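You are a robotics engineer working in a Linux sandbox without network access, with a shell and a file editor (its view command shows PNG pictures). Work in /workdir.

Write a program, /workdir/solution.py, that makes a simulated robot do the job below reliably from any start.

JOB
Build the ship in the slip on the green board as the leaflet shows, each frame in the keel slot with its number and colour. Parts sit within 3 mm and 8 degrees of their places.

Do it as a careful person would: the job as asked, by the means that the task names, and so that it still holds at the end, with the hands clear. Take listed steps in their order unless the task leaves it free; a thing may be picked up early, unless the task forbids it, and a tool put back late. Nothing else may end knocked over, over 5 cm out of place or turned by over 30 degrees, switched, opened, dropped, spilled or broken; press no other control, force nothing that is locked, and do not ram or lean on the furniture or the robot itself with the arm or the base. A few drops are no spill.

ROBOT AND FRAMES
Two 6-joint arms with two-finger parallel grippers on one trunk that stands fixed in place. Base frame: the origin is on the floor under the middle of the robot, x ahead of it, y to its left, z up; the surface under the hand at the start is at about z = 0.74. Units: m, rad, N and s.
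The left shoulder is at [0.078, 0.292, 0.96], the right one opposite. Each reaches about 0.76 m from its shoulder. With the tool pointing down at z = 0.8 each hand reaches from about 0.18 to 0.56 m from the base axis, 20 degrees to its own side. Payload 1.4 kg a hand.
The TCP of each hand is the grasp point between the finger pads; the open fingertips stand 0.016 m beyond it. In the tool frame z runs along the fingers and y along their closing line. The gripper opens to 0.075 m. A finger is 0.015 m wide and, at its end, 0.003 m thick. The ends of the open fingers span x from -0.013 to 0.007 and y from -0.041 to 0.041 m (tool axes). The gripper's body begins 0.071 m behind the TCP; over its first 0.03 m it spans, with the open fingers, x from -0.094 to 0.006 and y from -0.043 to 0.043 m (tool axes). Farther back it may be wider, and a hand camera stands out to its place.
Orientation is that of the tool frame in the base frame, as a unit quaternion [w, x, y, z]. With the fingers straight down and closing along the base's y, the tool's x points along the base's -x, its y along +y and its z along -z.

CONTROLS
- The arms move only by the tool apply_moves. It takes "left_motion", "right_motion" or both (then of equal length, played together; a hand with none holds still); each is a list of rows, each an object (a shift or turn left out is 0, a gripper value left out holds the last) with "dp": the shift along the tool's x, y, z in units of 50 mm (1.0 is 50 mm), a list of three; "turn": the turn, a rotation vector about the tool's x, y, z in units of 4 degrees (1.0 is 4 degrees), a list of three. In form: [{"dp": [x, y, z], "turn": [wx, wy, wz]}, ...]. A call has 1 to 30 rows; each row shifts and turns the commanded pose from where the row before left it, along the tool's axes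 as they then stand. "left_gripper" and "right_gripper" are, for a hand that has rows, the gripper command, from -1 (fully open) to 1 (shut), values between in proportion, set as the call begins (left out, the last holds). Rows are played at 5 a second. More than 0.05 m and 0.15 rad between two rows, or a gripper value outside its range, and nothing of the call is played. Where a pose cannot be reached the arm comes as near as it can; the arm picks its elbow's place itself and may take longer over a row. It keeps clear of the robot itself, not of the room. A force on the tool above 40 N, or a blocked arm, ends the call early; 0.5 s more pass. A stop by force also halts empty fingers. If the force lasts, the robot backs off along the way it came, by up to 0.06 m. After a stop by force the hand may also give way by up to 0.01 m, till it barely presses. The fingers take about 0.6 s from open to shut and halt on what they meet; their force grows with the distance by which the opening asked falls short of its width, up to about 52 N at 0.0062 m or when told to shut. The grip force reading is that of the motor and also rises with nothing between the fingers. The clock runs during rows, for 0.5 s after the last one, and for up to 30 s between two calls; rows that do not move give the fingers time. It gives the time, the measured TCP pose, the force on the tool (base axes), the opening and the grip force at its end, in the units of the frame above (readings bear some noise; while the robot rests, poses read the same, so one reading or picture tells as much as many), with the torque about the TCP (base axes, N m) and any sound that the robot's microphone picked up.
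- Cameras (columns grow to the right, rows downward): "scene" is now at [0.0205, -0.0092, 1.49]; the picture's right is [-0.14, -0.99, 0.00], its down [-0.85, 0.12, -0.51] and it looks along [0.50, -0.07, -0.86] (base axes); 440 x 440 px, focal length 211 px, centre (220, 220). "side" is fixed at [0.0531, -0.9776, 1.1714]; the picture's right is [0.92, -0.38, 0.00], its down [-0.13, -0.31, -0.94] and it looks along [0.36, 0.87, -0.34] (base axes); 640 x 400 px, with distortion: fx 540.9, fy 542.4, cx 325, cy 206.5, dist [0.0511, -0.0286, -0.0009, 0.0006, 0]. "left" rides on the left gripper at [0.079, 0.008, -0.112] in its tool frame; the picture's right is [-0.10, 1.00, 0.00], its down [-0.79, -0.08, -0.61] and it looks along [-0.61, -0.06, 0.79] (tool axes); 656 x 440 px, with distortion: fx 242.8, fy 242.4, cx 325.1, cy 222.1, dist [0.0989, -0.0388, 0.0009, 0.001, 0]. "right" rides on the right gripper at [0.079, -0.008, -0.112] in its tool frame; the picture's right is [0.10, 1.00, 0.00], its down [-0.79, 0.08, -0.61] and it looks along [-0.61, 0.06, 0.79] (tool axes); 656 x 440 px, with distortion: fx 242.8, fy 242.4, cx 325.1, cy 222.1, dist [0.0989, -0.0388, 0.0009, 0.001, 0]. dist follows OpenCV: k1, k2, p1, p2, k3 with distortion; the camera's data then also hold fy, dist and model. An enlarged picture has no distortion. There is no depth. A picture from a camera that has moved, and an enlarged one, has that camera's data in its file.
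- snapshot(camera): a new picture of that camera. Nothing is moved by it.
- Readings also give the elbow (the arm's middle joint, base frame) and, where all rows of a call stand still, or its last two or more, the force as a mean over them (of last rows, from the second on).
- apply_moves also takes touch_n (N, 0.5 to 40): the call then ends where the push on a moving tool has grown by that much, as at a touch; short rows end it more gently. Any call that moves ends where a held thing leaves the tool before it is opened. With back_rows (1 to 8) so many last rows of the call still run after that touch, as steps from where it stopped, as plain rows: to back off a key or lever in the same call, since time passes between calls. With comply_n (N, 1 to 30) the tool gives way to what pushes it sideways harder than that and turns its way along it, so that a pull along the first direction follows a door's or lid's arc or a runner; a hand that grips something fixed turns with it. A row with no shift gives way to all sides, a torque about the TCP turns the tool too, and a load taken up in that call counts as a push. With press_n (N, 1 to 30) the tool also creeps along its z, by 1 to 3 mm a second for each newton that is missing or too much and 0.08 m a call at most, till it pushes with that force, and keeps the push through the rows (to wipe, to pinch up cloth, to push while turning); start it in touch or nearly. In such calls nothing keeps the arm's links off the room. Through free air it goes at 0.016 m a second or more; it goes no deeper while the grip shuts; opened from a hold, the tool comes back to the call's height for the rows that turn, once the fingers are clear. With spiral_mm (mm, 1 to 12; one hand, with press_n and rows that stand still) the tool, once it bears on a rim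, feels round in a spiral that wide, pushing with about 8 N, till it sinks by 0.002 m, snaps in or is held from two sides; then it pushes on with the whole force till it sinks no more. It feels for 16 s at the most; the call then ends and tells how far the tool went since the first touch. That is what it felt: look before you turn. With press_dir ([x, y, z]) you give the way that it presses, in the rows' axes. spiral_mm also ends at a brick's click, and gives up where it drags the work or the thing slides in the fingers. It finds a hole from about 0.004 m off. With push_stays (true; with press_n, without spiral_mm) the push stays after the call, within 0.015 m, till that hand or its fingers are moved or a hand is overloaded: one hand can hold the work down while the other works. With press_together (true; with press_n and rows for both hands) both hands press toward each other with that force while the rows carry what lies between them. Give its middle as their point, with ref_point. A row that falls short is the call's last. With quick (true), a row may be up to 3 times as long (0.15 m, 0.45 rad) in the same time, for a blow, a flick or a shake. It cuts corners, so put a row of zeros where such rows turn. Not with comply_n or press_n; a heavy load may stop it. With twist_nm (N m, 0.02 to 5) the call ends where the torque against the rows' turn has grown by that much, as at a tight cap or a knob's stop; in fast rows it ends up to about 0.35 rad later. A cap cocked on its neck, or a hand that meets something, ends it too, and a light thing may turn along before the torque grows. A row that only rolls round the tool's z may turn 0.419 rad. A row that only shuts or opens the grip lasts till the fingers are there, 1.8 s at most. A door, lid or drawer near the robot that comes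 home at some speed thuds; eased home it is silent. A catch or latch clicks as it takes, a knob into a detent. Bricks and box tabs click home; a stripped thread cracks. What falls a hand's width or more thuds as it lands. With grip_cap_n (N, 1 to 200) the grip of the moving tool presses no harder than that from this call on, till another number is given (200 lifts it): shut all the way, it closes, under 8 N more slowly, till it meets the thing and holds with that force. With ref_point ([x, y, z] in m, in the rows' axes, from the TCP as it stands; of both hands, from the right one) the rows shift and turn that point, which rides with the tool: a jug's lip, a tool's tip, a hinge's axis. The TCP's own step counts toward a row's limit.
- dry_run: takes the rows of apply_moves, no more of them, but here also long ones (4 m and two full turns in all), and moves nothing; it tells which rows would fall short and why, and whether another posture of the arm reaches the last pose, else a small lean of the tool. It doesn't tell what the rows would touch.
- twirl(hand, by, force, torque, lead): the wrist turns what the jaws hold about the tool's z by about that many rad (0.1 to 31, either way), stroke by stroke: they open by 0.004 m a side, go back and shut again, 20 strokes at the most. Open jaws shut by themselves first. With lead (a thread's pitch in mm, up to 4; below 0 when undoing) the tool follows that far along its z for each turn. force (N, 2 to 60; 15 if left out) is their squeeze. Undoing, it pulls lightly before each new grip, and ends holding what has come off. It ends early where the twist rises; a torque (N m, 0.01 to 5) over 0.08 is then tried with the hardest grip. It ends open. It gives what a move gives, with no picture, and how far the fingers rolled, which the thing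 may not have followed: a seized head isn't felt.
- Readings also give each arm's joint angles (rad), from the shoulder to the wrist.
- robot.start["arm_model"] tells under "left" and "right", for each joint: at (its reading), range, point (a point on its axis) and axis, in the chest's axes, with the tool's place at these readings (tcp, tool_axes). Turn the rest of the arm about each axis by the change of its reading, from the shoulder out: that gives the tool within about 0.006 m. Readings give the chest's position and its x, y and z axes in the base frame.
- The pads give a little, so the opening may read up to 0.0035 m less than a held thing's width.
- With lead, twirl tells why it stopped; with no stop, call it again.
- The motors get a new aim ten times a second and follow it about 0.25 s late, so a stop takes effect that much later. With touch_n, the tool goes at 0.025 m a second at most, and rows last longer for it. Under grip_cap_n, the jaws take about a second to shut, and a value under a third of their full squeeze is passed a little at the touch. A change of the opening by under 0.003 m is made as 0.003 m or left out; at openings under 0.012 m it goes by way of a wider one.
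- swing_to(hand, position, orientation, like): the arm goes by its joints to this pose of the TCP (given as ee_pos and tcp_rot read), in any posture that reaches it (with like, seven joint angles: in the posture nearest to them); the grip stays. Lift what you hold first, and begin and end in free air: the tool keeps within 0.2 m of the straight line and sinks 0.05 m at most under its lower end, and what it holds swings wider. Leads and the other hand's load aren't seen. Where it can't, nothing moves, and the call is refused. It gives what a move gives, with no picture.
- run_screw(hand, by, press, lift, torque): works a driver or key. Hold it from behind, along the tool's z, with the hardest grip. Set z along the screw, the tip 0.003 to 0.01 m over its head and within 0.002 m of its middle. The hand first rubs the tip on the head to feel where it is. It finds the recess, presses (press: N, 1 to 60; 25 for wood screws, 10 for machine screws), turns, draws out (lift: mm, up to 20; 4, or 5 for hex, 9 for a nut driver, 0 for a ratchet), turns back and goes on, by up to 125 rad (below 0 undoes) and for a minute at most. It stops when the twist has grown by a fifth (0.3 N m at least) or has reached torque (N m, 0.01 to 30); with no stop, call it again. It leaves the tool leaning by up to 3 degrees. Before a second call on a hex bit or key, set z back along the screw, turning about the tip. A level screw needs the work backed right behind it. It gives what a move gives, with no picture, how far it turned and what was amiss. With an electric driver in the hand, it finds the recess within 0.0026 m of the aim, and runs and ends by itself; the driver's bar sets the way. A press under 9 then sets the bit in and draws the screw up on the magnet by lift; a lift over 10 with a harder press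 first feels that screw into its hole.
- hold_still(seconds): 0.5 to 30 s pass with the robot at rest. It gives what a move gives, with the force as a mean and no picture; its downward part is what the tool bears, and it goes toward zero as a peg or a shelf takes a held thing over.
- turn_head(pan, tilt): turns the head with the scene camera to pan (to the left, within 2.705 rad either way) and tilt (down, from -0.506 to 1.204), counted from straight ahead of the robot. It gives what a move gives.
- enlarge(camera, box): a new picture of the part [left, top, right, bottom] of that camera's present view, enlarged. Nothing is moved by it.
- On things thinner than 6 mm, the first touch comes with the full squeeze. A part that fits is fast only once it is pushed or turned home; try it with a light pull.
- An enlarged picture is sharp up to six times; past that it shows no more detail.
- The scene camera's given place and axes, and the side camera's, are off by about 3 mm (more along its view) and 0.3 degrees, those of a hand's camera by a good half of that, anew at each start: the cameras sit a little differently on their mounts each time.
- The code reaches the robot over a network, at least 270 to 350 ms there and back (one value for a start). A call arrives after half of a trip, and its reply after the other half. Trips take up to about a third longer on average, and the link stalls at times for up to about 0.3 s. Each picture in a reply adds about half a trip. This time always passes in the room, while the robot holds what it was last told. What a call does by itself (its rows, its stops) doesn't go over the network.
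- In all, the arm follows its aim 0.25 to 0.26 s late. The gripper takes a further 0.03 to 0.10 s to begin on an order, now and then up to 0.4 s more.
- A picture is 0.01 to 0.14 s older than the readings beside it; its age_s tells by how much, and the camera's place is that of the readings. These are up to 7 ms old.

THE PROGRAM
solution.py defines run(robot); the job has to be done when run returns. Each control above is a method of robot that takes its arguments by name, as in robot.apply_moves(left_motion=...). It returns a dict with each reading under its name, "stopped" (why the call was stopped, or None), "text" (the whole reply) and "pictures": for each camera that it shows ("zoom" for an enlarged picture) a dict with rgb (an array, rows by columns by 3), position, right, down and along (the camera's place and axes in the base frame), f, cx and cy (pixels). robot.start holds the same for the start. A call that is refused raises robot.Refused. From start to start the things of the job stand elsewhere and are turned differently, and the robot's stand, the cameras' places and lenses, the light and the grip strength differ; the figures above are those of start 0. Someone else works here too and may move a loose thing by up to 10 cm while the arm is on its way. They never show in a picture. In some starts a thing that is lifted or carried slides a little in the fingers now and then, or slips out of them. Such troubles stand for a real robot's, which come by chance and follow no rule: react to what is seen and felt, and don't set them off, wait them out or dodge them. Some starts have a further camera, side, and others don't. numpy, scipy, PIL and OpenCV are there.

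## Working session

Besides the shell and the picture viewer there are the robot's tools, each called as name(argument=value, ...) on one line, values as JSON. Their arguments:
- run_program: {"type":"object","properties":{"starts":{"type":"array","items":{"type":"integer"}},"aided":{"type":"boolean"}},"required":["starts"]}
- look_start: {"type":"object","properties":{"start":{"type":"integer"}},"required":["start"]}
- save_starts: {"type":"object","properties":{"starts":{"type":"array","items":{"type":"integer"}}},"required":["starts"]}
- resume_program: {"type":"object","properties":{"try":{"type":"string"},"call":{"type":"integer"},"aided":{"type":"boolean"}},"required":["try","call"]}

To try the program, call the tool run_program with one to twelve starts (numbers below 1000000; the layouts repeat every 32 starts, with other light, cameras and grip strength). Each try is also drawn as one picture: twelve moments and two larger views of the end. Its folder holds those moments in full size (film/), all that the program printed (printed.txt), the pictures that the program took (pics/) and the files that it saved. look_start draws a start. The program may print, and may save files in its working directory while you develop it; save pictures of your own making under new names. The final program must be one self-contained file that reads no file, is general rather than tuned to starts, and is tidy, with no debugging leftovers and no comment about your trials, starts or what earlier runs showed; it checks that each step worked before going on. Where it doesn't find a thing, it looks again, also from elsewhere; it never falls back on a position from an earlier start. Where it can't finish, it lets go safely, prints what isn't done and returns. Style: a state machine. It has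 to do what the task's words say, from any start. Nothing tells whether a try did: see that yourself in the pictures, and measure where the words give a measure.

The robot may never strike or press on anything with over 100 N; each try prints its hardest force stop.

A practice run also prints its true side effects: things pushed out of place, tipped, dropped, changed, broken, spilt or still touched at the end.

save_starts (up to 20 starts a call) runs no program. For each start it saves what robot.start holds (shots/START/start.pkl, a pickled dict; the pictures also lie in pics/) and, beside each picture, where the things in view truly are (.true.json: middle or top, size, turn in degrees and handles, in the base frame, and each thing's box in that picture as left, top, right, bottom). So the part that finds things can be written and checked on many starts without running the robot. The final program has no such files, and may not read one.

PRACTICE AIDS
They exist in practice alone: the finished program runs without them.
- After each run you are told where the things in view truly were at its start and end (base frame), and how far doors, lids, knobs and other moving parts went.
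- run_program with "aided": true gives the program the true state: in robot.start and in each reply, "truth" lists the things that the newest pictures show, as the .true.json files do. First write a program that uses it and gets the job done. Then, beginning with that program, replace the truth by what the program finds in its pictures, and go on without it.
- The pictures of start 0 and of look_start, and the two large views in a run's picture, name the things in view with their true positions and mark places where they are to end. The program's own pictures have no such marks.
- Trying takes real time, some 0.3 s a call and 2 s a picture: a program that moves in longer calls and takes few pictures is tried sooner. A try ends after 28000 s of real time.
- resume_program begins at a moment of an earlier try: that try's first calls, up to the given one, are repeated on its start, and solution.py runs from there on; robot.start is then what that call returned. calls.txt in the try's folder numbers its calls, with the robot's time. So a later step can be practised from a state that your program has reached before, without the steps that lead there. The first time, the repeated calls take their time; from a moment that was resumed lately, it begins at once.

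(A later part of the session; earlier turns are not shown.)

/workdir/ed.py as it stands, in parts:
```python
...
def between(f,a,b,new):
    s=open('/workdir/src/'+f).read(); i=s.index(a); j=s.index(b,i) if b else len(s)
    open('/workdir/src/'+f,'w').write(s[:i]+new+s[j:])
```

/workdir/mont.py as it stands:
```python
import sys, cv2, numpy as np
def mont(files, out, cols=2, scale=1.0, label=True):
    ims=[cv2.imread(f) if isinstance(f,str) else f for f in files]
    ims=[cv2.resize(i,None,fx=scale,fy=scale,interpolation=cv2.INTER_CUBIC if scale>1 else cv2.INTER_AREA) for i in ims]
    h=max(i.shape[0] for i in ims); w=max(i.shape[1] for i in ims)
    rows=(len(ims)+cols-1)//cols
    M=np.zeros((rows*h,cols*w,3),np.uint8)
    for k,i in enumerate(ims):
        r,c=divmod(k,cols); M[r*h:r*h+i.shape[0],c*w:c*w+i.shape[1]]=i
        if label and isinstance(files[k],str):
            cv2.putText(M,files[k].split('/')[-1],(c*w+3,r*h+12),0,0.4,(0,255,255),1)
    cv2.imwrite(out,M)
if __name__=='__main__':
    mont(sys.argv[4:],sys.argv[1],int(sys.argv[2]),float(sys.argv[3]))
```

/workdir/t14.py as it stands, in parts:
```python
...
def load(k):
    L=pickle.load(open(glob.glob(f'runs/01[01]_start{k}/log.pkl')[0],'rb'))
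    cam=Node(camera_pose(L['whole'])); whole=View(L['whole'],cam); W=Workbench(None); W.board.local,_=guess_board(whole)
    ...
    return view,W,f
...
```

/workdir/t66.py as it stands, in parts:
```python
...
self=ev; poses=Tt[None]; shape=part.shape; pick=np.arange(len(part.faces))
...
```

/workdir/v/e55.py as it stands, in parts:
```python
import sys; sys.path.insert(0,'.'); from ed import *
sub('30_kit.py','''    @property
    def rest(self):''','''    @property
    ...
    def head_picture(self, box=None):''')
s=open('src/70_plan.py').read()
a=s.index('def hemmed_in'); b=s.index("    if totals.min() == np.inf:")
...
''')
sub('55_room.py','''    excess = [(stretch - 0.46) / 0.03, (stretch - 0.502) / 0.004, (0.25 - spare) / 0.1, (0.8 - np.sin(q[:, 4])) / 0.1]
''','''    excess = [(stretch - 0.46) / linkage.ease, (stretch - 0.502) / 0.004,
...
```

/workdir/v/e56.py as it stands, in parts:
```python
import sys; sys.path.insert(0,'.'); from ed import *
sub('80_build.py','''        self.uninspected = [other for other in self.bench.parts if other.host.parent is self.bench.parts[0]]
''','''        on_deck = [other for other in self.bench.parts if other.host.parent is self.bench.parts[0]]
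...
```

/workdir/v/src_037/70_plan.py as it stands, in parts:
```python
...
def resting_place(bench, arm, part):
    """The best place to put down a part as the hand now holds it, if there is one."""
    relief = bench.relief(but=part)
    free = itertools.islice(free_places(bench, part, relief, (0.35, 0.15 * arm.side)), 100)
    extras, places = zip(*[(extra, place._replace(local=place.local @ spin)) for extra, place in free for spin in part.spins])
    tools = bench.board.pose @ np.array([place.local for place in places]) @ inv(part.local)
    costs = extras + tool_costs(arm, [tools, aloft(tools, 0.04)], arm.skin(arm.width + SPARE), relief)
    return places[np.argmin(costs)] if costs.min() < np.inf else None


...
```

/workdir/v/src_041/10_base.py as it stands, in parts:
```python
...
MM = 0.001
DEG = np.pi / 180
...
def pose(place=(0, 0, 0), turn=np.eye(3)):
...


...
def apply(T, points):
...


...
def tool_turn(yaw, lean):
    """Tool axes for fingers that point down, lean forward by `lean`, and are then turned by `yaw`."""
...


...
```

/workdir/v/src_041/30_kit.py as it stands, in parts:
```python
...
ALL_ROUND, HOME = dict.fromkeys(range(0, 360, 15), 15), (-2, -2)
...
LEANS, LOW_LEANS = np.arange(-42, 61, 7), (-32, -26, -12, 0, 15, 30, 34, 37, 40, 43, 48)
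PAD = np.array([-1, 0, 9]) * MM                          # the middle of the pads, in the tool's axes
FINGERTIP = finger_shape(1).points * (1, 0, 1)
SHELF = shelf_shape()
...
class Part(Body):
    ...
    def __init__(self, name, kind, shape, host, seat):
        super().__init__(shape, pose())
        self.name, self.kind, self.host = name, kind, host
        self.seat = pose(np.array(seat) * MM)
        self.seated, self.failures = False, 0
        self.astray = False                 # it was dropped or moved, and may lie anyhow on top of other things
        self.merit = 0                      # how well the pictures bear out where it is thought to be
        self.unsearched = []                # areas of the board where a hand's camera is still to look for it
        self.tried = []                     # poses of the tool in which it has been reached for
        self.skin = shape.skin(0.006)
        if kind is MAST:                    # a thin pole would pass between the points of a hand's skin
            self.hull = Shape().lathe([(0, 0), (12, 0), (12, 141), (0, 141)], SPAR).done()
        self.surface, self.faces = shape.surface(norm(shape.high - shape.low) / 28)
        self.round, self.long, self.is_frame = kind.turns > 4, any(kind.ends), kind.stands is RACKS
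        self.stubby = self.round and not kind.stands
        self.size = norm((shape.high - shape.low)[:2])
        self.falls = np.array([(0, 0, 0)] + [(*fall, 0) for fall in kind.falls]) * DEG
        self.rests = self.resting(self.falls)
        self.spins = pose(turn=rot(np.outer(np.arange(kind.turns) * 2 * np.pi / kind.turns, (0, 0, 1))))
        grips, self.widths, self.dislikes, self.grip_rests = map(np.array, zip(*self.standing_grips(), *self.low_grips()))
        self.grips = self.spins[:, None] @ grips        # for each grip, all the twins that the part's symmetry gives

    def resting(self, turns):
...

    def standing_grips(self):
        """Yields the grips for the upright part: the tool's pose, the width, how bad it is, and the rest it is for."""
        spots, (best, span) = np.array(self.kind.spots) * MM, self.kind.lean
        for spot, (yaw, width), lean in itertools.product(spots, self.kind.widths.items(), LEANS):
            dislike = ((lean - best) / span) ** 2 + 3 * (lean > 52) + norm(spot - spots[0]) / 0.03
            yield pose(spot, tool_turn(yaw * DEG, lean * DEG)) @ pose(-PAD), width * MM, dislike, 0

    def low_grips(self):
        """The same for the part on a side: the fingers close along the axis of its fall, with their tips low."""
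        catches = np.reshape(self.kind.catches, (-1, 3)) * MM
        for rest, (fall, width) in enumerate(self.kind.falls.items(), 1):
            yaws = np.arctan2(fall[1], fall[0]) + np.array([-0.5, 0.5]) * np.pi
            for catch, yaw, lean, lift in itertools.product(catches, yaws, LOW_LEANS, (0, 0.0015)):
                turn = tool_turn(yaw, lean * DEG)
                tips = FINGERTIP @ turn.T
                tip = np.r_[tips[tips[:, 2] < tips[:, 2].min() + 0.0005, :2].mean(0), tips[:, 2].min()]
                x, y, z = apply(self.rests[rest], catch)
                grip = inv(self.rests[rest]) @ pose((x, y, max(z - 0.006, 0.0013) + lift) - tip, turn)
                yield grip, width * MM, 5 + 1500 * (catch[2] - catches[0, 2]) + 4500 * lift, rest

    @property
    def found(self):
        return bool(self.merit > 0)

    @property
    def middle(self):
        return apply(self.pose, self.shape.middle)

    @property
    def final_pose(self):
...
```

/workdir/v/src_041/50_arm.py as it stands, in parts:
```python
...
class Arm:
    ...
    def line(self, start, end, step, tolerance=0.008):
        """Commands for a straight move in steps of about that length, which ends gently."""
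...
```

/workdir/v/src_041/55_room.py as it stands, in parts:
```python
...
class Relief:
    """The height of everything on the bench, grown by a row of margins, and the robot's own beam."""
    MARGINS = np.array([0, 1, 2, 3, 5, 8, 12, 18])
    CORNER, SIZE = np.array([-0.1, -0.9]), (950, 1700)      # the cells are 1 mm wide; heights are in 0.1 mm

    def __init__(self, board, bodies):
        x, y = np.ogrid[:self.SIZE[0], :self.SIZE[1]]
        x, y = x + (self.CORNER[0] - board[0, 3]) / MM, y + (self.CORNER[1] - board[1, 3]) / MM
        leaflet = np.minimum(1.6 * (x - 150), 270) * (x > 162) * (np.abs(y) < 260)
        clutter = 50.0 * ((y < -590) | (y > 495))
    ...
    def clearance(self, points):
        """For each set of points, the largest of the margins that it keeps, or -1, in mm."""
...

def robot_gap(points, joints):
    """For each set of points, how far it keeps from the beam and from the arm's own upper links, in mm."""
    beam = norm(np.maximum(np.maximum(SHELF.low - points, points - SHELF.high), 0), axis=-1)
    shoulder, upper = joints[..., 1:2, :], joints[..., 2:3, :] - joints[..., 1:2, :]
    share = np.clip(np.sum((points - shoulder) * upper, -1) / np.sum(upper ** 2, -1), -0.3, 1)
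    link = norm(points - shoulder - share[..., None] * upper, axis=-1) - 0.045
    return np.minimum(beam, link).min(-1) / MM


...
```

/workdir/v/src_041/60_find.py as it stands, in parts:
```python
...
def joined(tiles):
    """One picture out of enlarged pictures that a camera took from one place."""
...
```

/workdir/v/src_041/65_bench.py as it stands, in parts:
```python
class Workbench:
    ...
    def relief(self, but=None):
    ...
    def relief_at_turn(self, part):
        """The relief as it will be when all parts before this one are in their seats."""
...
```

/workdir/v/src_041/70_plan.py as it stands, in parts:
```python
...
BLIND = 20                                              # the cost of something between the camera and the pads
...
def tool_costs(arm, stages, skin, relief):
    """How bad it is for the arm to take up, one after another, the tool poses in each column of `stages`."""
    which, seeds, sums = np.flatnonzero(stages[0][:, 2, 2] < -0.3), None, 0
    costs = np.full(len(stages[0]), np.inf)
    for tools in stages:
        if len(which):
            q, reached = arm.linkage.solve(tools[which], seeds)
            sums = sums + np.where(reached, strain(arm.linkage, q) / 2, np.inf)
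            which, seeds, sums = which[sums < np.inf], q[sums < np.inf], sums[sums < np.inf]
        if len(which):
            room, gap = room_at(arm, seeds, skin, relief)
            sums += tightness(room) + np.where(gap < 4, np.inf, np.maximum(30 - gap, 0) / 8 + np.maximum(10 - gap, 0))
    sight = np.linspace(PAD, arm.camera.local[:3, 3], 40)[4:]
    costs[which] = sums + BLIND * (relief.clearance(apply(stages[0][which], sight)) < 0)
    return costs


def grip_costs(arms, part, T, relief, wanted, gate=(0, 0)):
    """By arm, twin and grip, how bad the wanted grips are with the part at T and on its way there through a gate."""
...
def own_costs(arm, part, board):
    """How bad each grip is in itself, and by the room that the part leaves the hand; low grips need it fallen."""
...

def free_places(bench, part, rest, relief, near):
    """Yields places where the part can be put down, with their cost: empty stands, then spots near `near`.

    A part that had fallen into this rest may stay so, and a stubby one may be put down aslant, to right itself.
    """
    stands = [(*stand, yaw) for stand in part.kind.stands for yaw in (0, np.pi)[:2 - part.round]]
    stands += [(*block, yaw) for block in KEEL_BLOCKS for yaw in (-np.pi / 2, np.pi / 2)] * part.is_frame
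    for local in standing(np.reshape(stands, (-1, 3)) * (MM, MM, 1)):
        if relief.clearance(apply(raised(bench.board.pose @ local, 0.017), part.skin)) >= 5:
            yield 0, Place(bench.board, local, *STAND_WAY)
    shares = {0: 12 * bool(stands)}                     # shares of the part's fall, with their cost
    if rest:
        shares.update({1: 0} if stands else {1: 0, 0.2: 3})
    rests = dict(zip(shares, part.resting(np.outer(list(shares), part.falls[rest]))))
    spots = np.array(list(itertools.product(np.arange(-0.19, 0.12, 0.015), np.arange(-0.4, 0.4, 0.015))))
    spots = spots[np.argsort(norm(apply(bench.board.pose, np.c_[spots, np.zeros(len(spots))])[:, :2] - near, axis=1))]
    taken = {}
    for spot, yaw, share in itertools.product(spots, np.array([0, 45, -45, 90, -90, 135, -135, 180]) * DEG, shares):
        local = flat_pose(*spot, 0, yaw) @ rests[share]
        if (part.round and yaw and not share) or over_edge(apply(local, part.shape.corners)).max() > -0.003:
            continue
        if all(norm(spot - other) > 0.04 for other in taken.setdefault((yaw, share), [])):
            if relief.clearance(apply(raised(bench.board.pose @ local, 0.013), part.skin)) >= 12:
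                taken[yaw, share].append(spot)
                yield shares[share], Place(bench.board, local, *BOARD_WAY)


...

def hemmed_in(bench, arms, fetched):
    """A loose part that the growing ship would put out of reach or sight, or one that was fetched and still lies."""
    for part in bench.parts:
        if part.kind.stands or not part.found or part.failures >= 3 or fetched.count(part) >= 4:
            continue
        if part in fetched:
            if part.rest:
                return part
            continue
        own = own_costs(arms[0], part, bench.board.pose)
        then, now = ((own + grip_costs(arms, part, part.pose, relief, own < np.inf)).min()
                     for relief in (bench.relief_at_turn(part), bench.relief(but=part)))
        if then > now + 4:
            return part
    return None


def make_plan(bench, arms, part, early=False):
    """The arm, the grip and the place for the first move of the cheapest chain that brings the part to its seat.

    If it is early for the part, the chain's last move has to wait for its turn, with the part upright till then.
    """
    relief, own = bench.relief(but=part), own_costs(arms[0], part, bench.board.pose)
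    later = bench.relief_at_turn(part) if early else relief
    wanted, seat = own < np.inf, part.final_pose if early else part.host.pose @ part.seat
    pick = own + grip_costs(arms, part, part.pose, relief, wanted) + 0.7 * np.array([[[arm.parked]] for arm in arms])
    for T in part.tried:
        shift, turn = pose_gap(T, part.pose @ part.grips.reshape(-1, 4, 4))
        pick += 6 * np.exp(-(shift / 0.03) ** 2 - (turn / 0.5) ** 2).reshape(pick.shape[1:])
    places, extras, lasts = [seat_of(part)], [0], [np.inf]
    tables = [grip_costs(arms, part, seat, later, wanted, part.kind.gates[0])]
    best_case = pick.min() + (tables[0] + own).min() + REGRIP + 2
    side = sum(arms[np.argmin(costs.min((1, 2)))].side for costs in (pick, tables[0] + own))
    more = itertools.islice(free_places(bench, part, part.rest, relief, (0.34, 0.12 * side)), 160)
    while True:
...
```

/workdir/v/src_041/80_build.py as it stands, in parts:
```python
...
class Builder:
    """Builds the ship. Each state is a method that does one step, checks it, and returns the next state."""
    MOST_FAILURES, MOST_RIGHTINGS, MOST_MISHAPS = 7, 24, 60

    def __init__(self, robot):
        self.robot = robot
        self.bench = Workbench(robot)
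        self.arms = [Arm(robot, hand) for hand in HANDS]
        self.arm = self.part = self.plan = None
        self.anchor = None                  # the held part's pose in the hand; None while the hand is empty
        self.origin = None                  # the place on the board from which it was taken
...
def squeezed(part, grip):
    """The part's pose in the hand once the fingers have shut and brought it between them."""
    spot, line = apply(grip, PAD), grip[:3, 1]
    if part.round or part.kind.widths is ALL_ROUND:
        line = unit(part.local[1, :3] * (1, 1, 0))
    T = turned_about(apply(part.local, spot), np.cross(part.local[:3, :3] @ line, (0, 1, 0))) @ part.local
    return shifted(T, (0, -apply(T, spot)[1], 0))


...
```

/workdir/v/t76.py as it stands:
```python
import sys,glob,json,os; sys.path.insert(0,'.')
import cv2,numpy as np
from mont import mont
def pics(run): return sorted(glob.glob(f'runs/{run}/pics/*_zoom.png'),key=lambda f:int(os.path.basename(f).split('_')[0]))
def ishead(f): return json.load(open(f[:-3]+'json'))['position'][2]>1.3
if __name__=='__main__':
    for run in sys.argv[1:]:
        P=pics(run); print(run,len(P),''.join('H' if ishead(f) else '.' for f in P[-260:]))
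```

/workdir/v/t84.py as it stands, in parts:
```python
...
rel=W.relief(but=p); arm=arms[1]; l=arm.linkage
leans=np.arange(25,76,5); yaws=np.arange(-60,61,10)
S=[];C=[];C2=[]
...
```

View /workdir/runs/041_start119/film.png

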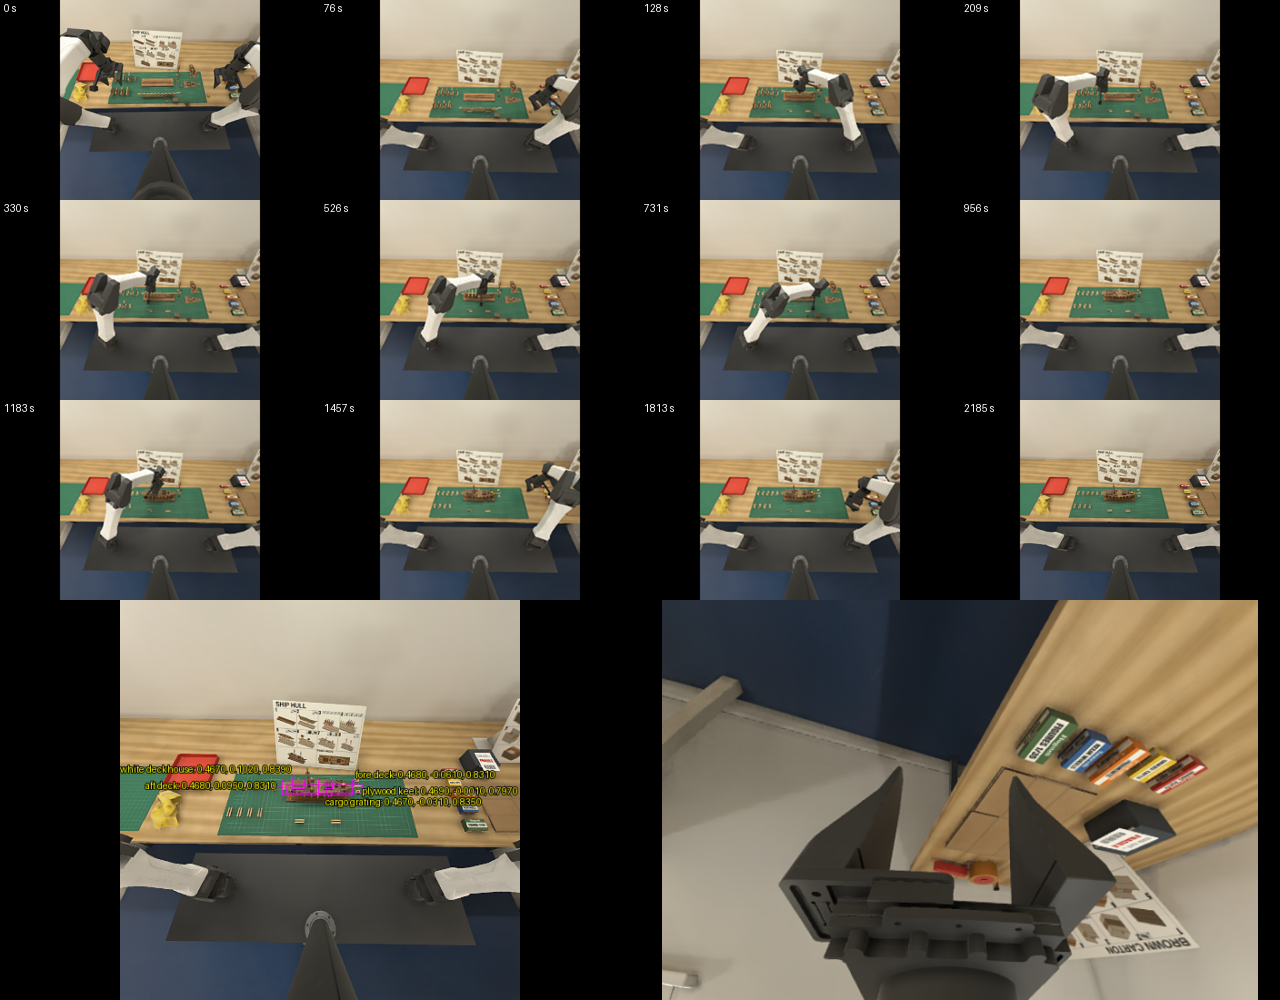

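```bash
cd /workdir; sed -i 's/leans=np.arange(25,76,5); yaws=np.arange(-60,61,10)/leans=np.arange(-10,-50,-3); yaws=np.arange(130,251,10)/' v/t84.py; OMP_NUM_THREADS=1 python3 v/t84.py; python3 - <<'EOF'
import sys; sys.path.insert(0,'.'); sys.path.insert(0,'v')
from t76 import *
P=pics('041_start119')
s=''.join('H' if ishead(f) else '.' for f in P); i=s.index('HHHHHHHHH',200); print(i,len(P))
for f in P[i-4:i+9]: 
    J=json.load(open(f[:-3]+'json')); print(f,np.round(J['position'],3),J['cx'],J['cy'],J['f'],cv2.imread(f).shape)
from dev import *
tiles=[]
for f in P[i:i+9]:
    J=json.load(open(f[:-3]+'json')); J['rgb']=cv2.imread(f); 
    if J['f']>500: tiles.append(J)
im=joined(tiles)['rgb']; print(im.shape); cv2.imwrite('v/m.png',cv2.resize(im,None,fx=0.8,fy=0.8,interpolation=cv2.INTER_AREA))
EOF
```

```text
near cask [ 625. -186.  745.] [518. -35. 745.]
-10 515x/515: 8 514x/515: 8 512x/515: 8 510x/515: 8 508x/514: 8 506x/513: 5 503x/512: 5 505x/513:-1 507x/513:-1 510x/514:-1 511x/515:-1 513x/515:-1 515x/515:-1
-13 515x/515: 8 507x/511: 8 505x/510: 8 504x/508: 8 502x/508: 8 500x/507: 5 497x/506: 5 499x/507:-1 501x/507:-1 503x/508:-1 505x/509:-1 506x/511:-1 513/515:-1
-16 513/515: 8 500x/505: 8 499x/503: 8 497x/501: 8 495x/500: 8 493x/499: 8 490x/499: 5 492x/499:-1 495x/500:-1 497x/501:-1 498x/502:-1 500x/504:-1 508/512:-1
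-19 509/512: 8 494x/498: 8 492x/496: 8 491x/494: 8 489x/493: 8 486x/491: 5 483x/490: 3 485x/491:-1 488x/492:-1 490x/494:-1 492x/495:-1 494x/497:-1 503/507:-1
-22 505/508: 8 488x/492: 5 486x/489: 5 484x/487: 5 482x/485: 5 479x/484: 3 476x/482: 1 478x/483:-1 481x/485:-1 484x/487:-1 486x/489:-1 488x/491:-1 498/502:-1
-25 501/504: 2 483x/486: 2 480x/483: 1 478x/481: 1 475x/478: 0 472x/476:-1 469x/474:-1 471x/476:-1 475x/478:-1 477x/480:-1 480x/483:-1 482x/485:-1 494/497:-1
-28 498/500: 1 478x/480:-1 475x/477:-1 472x/475:-1 469x/472:-1 466x/469:-1 461x/466:-1 465x/468:-1 468x/471:-1 472x/474:-1 474x/477:-1 477x/479:-1 490/493:-1
-31 495/497:-1 473x/475:-1 470x/472:-1 467x/469:-1 463x/466:-1 459x/462:-1 454x/458:-1 458x/461:-1 462x/465:-1 466x/468:-1 469x/471:-1 472x/474:-1 487/489:-1
-34 492/493:-1 469x/470:-1 466x/467:-1 462x/463:-1 458x/460:-1 453x/455:-1 448x/451:-1 452x/454:-1 457x/459:-1 461x/462:-1 465x/466:-1 468x/469:-1 484/485:-1
-37 490/490:-1 465x/466:-1 462x/462:-1 458x/458:-1 453x/454:-1 448x/449:-1 441x/444:-1 446x/448:-1 452x/453:-1 456x/457:-1 461x/461:-1 464x/465:-1 481/481:-1
-40 487/488:-1 462x/462:-1 458x/458:-1 454x/454:-1 449x/449:-1 443x/444:-1 435x/437:-1 441x/442:-1 447x/448:-1 452x/453:-1 457x/457:-1 461x/461:-1 478/478:-1
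-43 486/485:-1 460x/459:-1 455x/455:-1 450x/450:-1 445x/445:-1 438x/438:-1 429x/431:-1 436x/436:-1 443x/443:-1 449x/449:-1 454x/454:-1 459x/458:-1 475/475:-1
-46 484/483:-1 458x/457:-1 453x/452:-1 447x/446:-1 441x/440:-1 433x/433:-1 424x/425:-1 431x/431:-1 439x/439:-1 446x/445:-1 452x/450:-1 457x/455:-1 473/472:-1
-49 482/480:-1 457x/455:-1 451x/449:-1 445x/443:-1 438x/437:-1 430x/429:-1 419x/420:-1 427x/427:-1 436x/435:-1 443x/442:-1 450x/448:-1 455x/453:-1 471/469:-1
[130 140 150 160 170 180 190 200 210 220 230 240 250]
0.4 514.5801668393892
0.3 515.9967012609892
0.2 516.124182277411
0.1 514.9622907556166
294 458
runs/041_start119/pics/631_zoom.png [ 0.43  -0.187  0.974] 322.6 471.7 611.8 (444, 656, 3)
runs/041_start119/pics/632_zoom.png [ 0.43  -0.187  0.974] 324.8 227.8 232.3 (444, 656, 3)
runs/041_start119/pics/634_zoom.png [ 0.43  -0.188  0.93 ] 327.6 371.7 567.6 (444, 656, 3)
runs/041_start119/pics/638_zoom.png [ 0.43  -0.188  0.96 ] 324.3 369.9 569.5 (444, 656, 3)
runs/041_start119/pics/643_zoom.png [2.000e-02 1.000e-03 1.489e+00] 220.0 220.0 198.8 (440, 440, 3)
runs/041_start119/pics/644_zoom.png [2.000e-02 1.000e-03 1.489e+00] 863.5 423.5 1093.3 (440, 440, 3)
runs/041_start119/pics/645_zoom.png [2.000e-02 1.000e-03 1.489e+00] 863.5 -16.5 1093.3 (440, 440, 3)
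runs/041_start119/pics/646_zoom.png [2.000e-02 1.000e-03 1.489e+00] 423.5 423.5 1093.3 (440, 440, 3)
runs/041_start119/pics/647_zoom.png [2.000e-02 1.000e-03 1.489e+00] 423.5 -16.5 1093.3 (440, 440, 3)
runs/041_start119/pics/648_zoom.png [2.000e-02 1.000e-03 1.489e+00] -16.5 423.5 1093.3 (440, 440, 3)
runs/041_start119/pics/649_zoom.png [2.000e-02 1.000e-03 1.489e+00] -16.5 -16.5 1093.3 (440, 440, 3)
runs/041_start119/pics/650_zoom.png [2.000e-02 1.000e-03 1.489e+00] -456.5 423.5 1093.3 (440, 440, 3)
runs/041_start119/pics/651_zoom.png [2.000e-02 1.000e-03 1.489e+00] -456.5 -16.5 1093.3 (440, 440, 3)
(880, 1760, 3)
```

View /workdir/v/m.png

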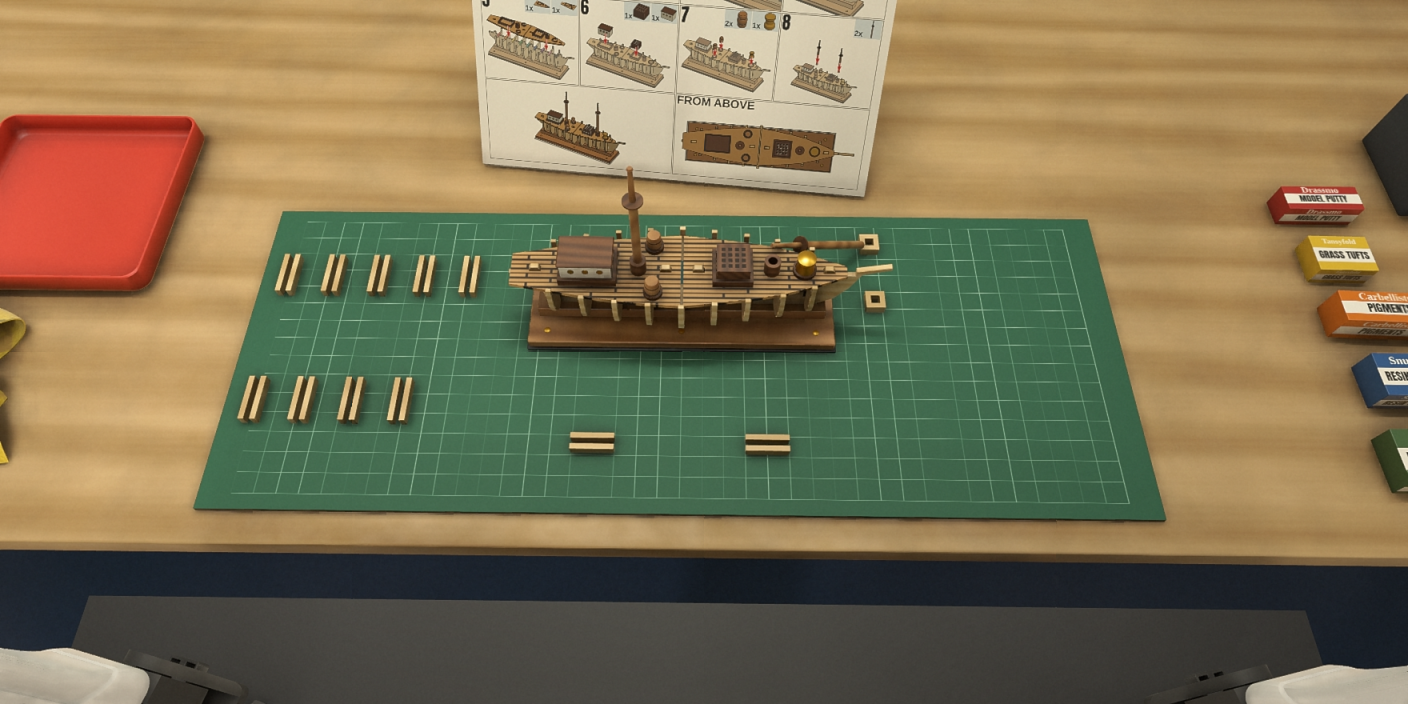

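```bash
cd /workdir; cat v/t77.py | head -40; cat > v/t85.py <<'EOF'
import sys; sys.path.insert(0,'.'); sys.path.insert(0,'v')
from t76 import *
from dev import *
def pic(f,bgr=False):
    J=json.load(open(f[:-3]+'json')); im=cv2.imread(f); J['rgb']=im if bgr else im[:,:,::-1].copy(); return J
def overviews(run):
    P=pics(run); out=[]; i=0
    while i<len(P):
        if ishead(P[i]) and json.load(open(P[i][:-3]+'json'))['f']<300:
            j=i+1
            while j<len(P) and ishead(P[j]) and json.load(open(P[j][:-3]+'json'))['f']>300: j+=1
            if j>i+2: out.append((i,P[i],P[i+1:j]))
            i=j
        else: i+=1
    return out
if __name__=='__main__':
    O=overviews(sys.argv[1]); print([o[0] for o in O])
    im=joined([pic(f,True) for f in O[int(sys.argv[2])][2]])['rgb']; cv2.imwrite('v/m.png',cv2.resize(im,None,fx=0.8,fy=0.8,interpolation=cv2.INTER_AREA))
EOF
python3 v/t85.py 041_start103 -1
```

```text
# fit the finished ship to the last head pictures of a clean run
import sys; sys.path.insert(0,'.'); sys.path.insert(0,'v')
from dev import *
from t76 import pics,ishead
def ship(O):
    W=Workbench(None); W.board.local=flat_pose(*O,0.745)
    for p in W.parts: p.hang_on(p.host); p.local=p.seat; p.seated=True; p.merit=2
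    return W
def headfit(run,O,n=7):
    W=ship(O); F=[f for f in pics(run)[-n:]]; assert all(map(ishead,F))
    D=[loadpic(f) for f in F]; cam=Node(camera_pose(D[0])); V=[View(d,cam) for d in D]; keel=W.parts[0]
    Fit(V[:2],W.bodies(),[W.board,W.slip],{cam:leeway((0.003,0.003,0.005),0.3*DEG),W.slip:leeway((0.004,0.004,0),(0,0,1*DEG))},[0.015,0.006,0.003],100)
    fit=Fit(V[:2],W.bodies(),W.landmarks+W.parts,{cam:leeway(0.001,0.1*DEG),W.slip:leeway((0.001,0.001,0),(0,0,.3*DEG)),keel:keel.play()},[0.004,0.002,0.0015],60)
    return W,cam,V,fit
if __name__=='__main__':
    W,cam,V,fit=headfit('039_start107',(0.52,-0.085)); print([ (p.name,np.round(fit.support([p]),2)) for p in W.landmarks[:0]+W.parts[10:]])
    keel=W.parts[0]
    for k,p in enumerate(W.parts[:11:-1]):
        v=V[k] if k<3 else V[3]
        for rep in range(3):
            p.local=p.seat; keel.local=keel.seat
            f=Fit([v],W.bodies(),W.landmarks+W.parts,{cam: leeway(0.0005, 0.03 * DEG), keel: keel.play(), p: p.leeway(0.0003, 2 * DEG, np.zeros(3))},[0.012, 0.003, 0.0015], 80)
            print(p.name,np.round(f.support([p]),2),end=' ')
        print()
        if p.name=='near cask': a=overlay(v,f,3,(120,160,380,360))
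    b=cv2.imread('runs/039_start107/pics/1032_zoom.png')
    mont([a,cv2.resize(b[:400,100:500],None,fx=1.5,fy=1.5)],'v/m.png',2,1)
[1, 43, 259, 290, 307, 324]
```

View /workdir/v/m.png

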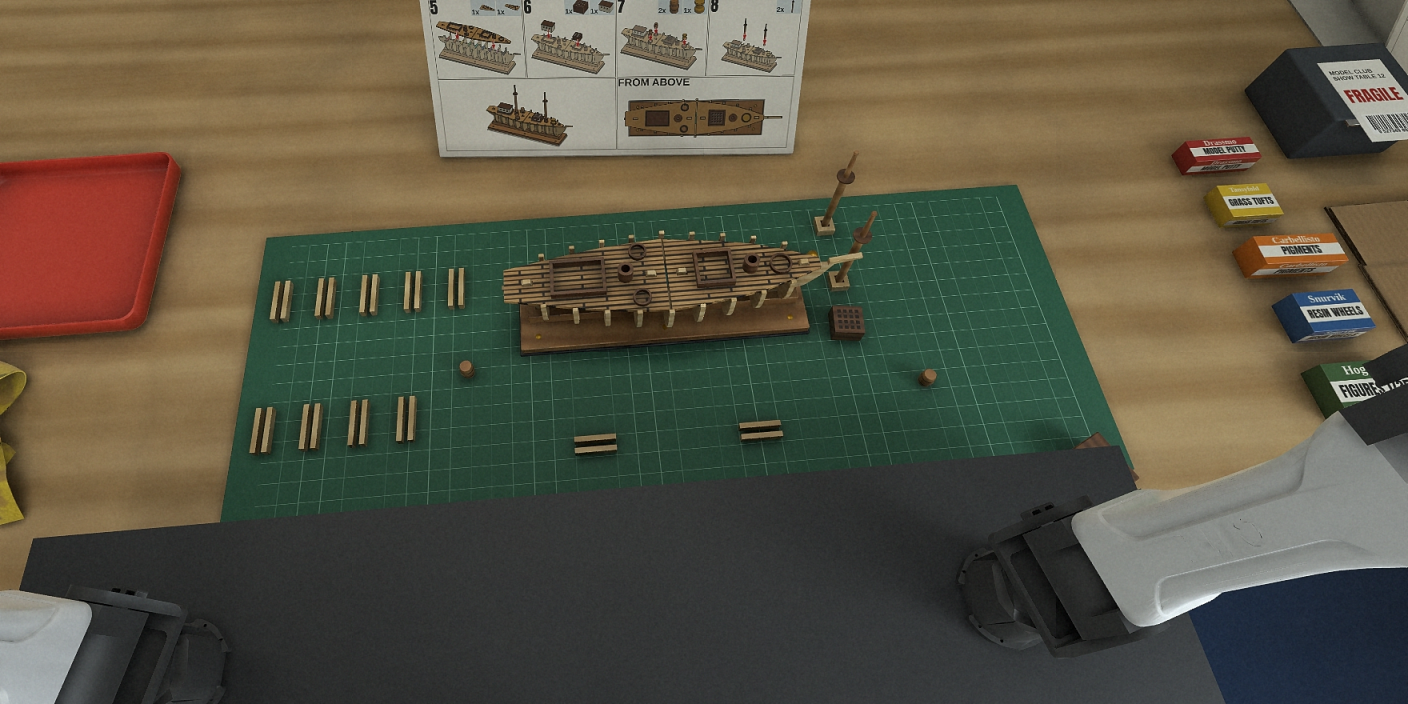

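```bash
cd /workdir; python3 - <<'EOF'
import sys; sys.path.insert(0,'.'); sys.path.insert(0,'v')
from t85 import *
run='041_start103'
O=overviews(run)
ims=[joined([pic(f,True) for f in O[k][2]])['rgb'][150:550,850:1350] for k in (0,1,5)]
P=pics(run)
F=[f for f in P[34:42] if json.load(open(f[:-3]+'json'))['f']>300]+[f for f in P[52:60] if json.load(open(f[:-3]+'json'))['f']>300][:3]
mont(ims+F,'v/m.png',4,0.65)
for f in F: 
    J=json.load(open(f[:-3]+'json')); print(f,np.round(J['position'],3),np.round(J['along'],2))
EOF
python3 -c "
import json
T=json.load(open('/workdir/shots/103/pics/000_scene.true.json'))
T=T['things'] if isinstance(T,dict) else T
for t in T: print(t['name'],t['centre'],t.get('yaw'),t.get('tilt'))
"
```

```text
runs/041_start103/pics/079_zoom.png [ 0.41 -0.01  0.95] [-0.47  0.72 -0.51]
runs/041_start103/pics/082_zoom.png [ 0.23 -0.43  0.99] [ 0.28  0.58 -0.77]
runs/041_start103/pics/086_zoom.png [ 0.43 -0.44  0.95] [-0.04  0.84 -0.55]
runs/041_start103/pics/091_zoom.png [ 0.42 -0.3   0.92] [-0.03  0.32 -0.95]
runs/041_start103/pics/115_zoom.png [ 0.43 -0.02  0.88] [-0.1  -0.97 -0.23]
runs/041_start103/pics/118_zoom.png [0.25 0.03 0.94] [-0.11 -0.76 -0.64]
runs/041_start103/pics/121_zoom.png [0.25 0.02 0.9 ] [-0.1  -0.77 -0.63]
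plywood keel [0.23, -0.096, 0.783] -90.0 0
number one frame [0.27, 0.269, 0.773] -90.0 0
number two frame [0.41, 0.223, 0.773] -90.0 0
number three frame [0.27, 0.177, 0.773] -90.0 0
number four frame [0.41, 0.315, 0.773] -90.0 0
number five frame [0.27, 0.315, 0.773] -90.0 0
number six frame [0.41, 0.177, 0.773] -90.0 0
number seven frame [0.27, 0.223, 0.773] -90.0 0
number eight frame [0.41, 0.269, 0.773] -90.0 0
number nine frame [0.41, 0.131, 0.773] -90.0 0
aft deck [0.469, -0.395, 0.755] 144.0 0
fore deck [0.33, -0.398, 0.755] -90.0 0
white deckhouse [0.167, -0.471, 0.759] -155.0 0
cargo grating [0.333, -0.272, 0.755] -97.0 0
brass capstan [0.418, -0.268, 0.756] -173.0 0
water cask [0.315, 0.118, 0.755] -32.0 0
```

View /workdir/v/m.png

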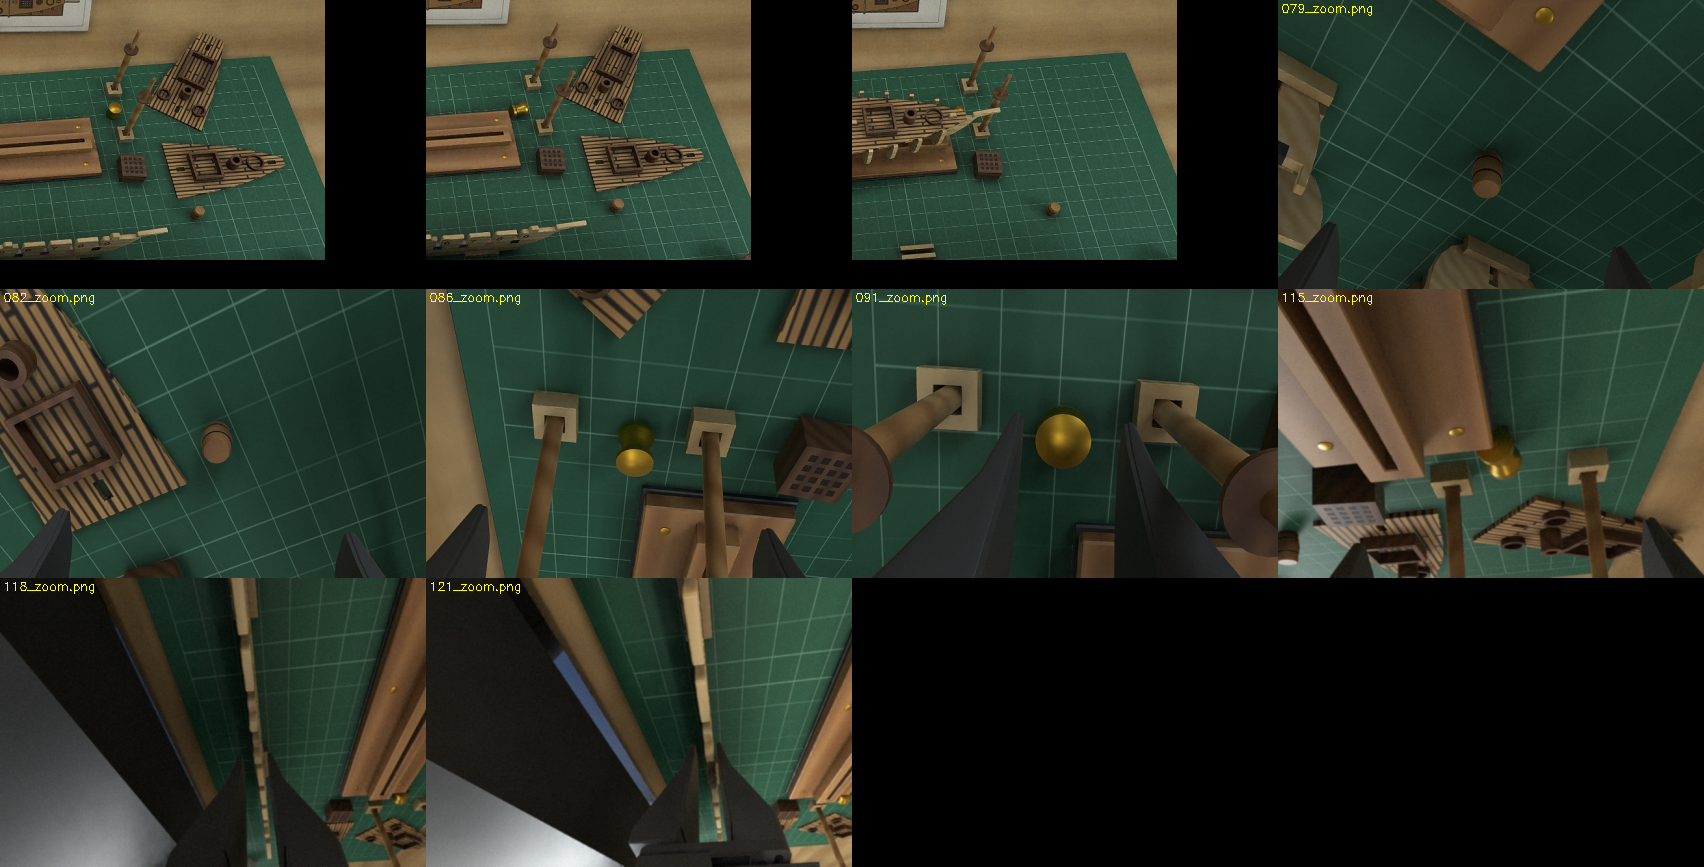

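```bash
cd /workdir; sed -n 163,180p src/30_kit.py; cat > v/e57.py <<'EOF'
import sys; sys.path.insert(0,'.'); from ed import *
# the beam in the line of sight
sub('55_room.py','"""The height of everything on the bench, grown by a row of margins, and the robot\'s own beam."""','"""The height of everything on the bench, grown by a row of margins."""')
sub('55_room.py','''def robot_gap(points, joints):
    """For each set of points, how far it keeps from the beam and from the arm's own upper links, in mm."""
    beam = norm(np.maximum(np.maximum(SHELF.low - points, points - SHELF.high), 0), axis=-1)
''','''def beam_gap(points):
    """For each set of points, how far it keeps from the robot's beam, in mm."""
    return norm(np.maximum(np.maximum(SHELF.low - points, points - SHELF.high), 0), axis=-1).min(-1) / MM


def robot_gap(points, joints):
    """The same for the beam and the arm's own upper links."""
''')
sub('55_room.py','    return np.minimum(beam, link).min(-1) / MM','    return np.minimum(beam_gap(points), link.min(-1) / MM)')
sub('70_plan.py','''    sight = np.linspace(PAD, arm.camera.local[:3, 3], 40)[4:]
    costs[which] = sums + BLIND * (relief.clearance(apply(stages[0][which], sight)) < 0)
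''','''    sight = apply(stages[0][which], np.linspace(PAD, arm.camera.local[:3, 3], 40)[4:])
    costs[which] = sums + BLIND * ((relief.clearance(sight) < 0) + np.interp(beam_gap(sight), (2, 6, 14), (5, 1, 0)))
''')
# grips
sub('30_kit.py','''        grips, self.widths, self.dislikes, self.grip_rests = map(np.array, zip(*self.standing_grips(), *self.low_grips()))
        self.grips = self.spins[:, None] @ grips        # for each grip, all the twins that the part's symmetry gives
''','''        self.draw_up_grips(0, 0)

    def draw_up_grips(self, skew, tilt):
        """Sets the grips to choose from, with the tool turned and leant by so many degrees off the usual steps."""
        rows = [*self.standing_grips(skew * self.round, tilt), *self.low_grips(3 * skew * self.round, tilt)]
        grips, self.widths, self.dislikes, self.grip_rests = map(np.array, zip(*rows))
        self.grips = self.spins[:, None] @ grips        # for each grip, all the twins that the part's symmetry gives
''')
sub('30_kit.py','def standing_grips(self):','def standing_grips(self, skew, tilt):')
sub('30_kit.py','self.kind.widths.items(), LEANS):','self.kind.widths.items(), LEANS + tilt):')
sub('30_kit.py','yield pose(spot, tool_turn(yaw * DEG, lean * DEG))','yield pose(spot, tool_turn((yaw + skew) * DEG, lean * DEG))')
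between('30_kit.py','    def low_grips(self):','    @property\n    def found','''    def low_grips(self, skew, tilt):
        """The same for the part on a side, with the fingertips low.

        The fingers close along the axis of its fall, so that it can be set upright. A short part can also be taken
        by its top and bottom, which only serves to get it out of a corner.
        """
        catches = np.reshape(self.kind.catches, (-1, 3)) * MM
        for rest, (fall, width) in enumerate(self.kind.falls.items(), 1):
            holds = [(catch, 90, width * MM, 5 + 1500 * (catch[2] - catches[0, 2])) for catch in catches]
            holds += [(self.shape.middle, 0, self.shape.high[2], 7)] * (not self.kind.stands)
            for (catch, yaw, span, dislike), twin, lean, lift in itertools.product(holds, (0, 180), LOW_LEANS, (0, 0.0015)):
                turn = tool_turn(np.arctan2(fall[1], fall[0]) + (yaw + twin + skew) * DEG, (lean + tilt) * DEG)
                tips = FINGERTIP @ turn.T
                tip = np.r_[tips[tips[:, 2] < tips[:, 2].min() + 0.0005, :2].mean(0), tips[:, 2].min()]
                x, y, z = apply(self.rests[rest], catch)
                grip = inv(self.rests[rest]) @ pose((x, y, max(z - 0.006, 0.0013) + lift) - tip, turn)
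                yield grip, span, dislike + 4500 * lift + abs(skew) / 4, rest

''')
sub('80_build.py','    if part.round or part.kind.widths is ALL_ROUND:\n','    if (part.round or part.kind.widths is ALL_ROUND) and abs(line[2]) < 0.7:\n')
sub('70_plan.py','''def free_places(''','''def picking_costs(bench, arms, part, relief):
    """By arm, twin and grip, how bad it is to take the part as it lies."""
    own = own_costs(arms[0], part, bench.board.pose)
    return own + grip_costs(arms, part, part.pose, relief, own < np.inf)


def suit_grips(bench, arms, part, relief):
    """Where the usual grips all take the part badly, tries those between them; gives the least cost of taking it."""
    costs = {}
    for offsets in itertools.product((0, -5, 5), (0, -2.3, 2.3)):
        part.draw_up_grips(*offsets)
        costs[offsets] = picking_costs(bench, arms, part, relief).min() + 2 * any(offsets)
        if costs[0, 0] < 10:
            break
    part.draw_up_grips(*min(costs, key=costs.get))
    return min(costs.values())


def free_places(''')
between('70_plan.py','def hemmed_in(','def make_plan(','''def hemmed_in(bench, arms, fetched):
    """A loose part that the growing ship would put out of reach or sight, or one that was fetched and still lies."""
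    for part in bench.parts:
        if part.kind.stands or not part.found or part.failures >= 7 or fetched.count(part) >= 4:
            continue
        if part in fetched and not part.astray:
            if part.rest:
                return part
            continue
        then = suit_grips(bench, arms, part, bench.relief_at_turn(part))
        if then > 4 and then > suit_grips(bench, arms, part, bench.relief(but=part)) + 4:
            return part
    return None


''')
sub('70_plan.py','''    relief, own = bench.relief(but=part), own_costs(arms[0], part, bench.board.pose)
    later = bench.relief_at_turn(part) if early else relief
    wanted, seat = own < np.inf, part.final_pose if early else part.host.pose @ part.seat
    pick = own + grip_costs(arms, part, part.pose, relief, wanted) + 0.7 * np.array([[[arm.parked]] for arm in arms])
''','''    relief = bench.relief(but=part)
    suit_grips(bench, arms, part, relief)
    own, later = own_costs(arms[0], part, bench.board.pose), bench.relief_at_turn(part) if early else relief
    wanted, seat = own < np.inf, part.final_pose if early else part.host.pose @ part.seat
    pick = picking_costs(bench, arms, part, relief) + 0.7 * np.array([[[arm.parked]] for arm in arms])
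''')
sub('80_build.py','MOST_FAILURES, MOST_RIGHTINGS, MOST_MISHAPS = 7, 24, 60','MOST_FAILURES, MOST_RIGHTINGS, MOST_MISHAPS = 11, 30, 70')
EOF
python3 v/e57.py; head -20 dev.py; cat build.sh
```

```text
# How each kind of part is handled, in mm and degrees.
#   spots    points in the part where the pads may close on it
#   widths   the part's width between the pads, for each direction of the tool in which it may be taken
#   lean     the tool's best lean, and how far from it the part is still handled well
#   turns    how many turns about its z leave the part looking the same
#   ends     the y of the two ends that have to find their way in, or 0 for a short part
#   gates    heights of the leading and the trailing end over the seat, from clear of it to home
#   caught   the height under which the seat guides the part by itself
#   play     shifts and turns by which it can move in its seat
#   falls    turns about x and y that lay it on a side, each with its width along that axis where it is then taken
#   catches  points at which the fingertips can take it when it lies on a side
#   stands   where on the board it is kept, if it has a stand
Kind = namedtuple("Kind", "spots widths lean turns ends gates caught play falls catches stands", defaults=[{}, (), ()])
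ALL_ROUND, HOME = dict.fromkeys(range(0, 360, 15), 15), (-2, -2)
KEEL = Kind([(0, y, 49) for y in (0, -15, 15, -45, 45)], {90: 5, 270: 5}, (5, 20), 1, (-128, 128),
            [(19, 32), (6, 19), (3, 5), HOME], 8, (0.2, 0.4, 0.2, 0.05, 1, 0.05),
            {(0, 90): 9.6, (0, -90): 9.6}, [(0, y, z) for z in (67.5, 69.5, 71.5) for y in (-15, 15)], [KEEL_STAND])
DECK_WAY = [(12.5, 21), (3.5, 12.5), (1.5, 3), HOME], 6, (0.3, 0.4, 0.3, 0.1, 1, 0.2)
import glob, json, pickle, sys, time, os
exec(compile(''.join(open(f).read() for f in sorted(glob.glob('/workdir/src/[0-8]*.py'))),'lib','exec'))
from mont import mont
np.set_printoptions(precision=2,suppress=True,linewidth=200)
def loadpic(f):
    d=json.load(open(f.replace('.png','.json'))); d['rgb']=cv2.imread(f)[:,:,::-1].copy()
    if 'dist' in d:
        K=np.array([[d['f'],0,d['cx']-.5],[0,d['fy'],d['cy']-.5],[0,0,1]]); K2=K.copy(); K2[1,1]=d['f']
        d['rgb']=cv2.undistort(d['rgb'],K,np.array(d['dist']),None,K2)
    return d
def overlay(view,fit,s=1.0,crop=None):
    im=cv2.resize(np.clip(view.rgb,0,255).astype(np.uint8)[:,:,::-1],None,fx=s,fy=s,interpolation=cv2.INTER_CUBIC)
    for m in fit.marks:
        if m.view is not view: continue
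        for p,a in zip(view.project(apply(m.body.pose,m.own)),m.agreement()):
            c=(0,0,255) if a<0.4 else ((255,255,0) if m.printed else (255,0,0))
            x,y=np.rint((p+.5)*s-.5).astype(int); im[max(y,0):y+2,max(x,0):x+2]=c
    if crop: im=im[int(crop[1]*s):int(crop[3]*s),int(crop[0]*s):int(crop[2]*s)]
    return im
def drawn(view,bodies):
#!/bin/bash
# usage: build.sh [extra file]
cd /workdir; cat $(ls src/*.py | sort) $1 > solution.py; python3 -m py_compile solution.py && wc -l solution.py
```

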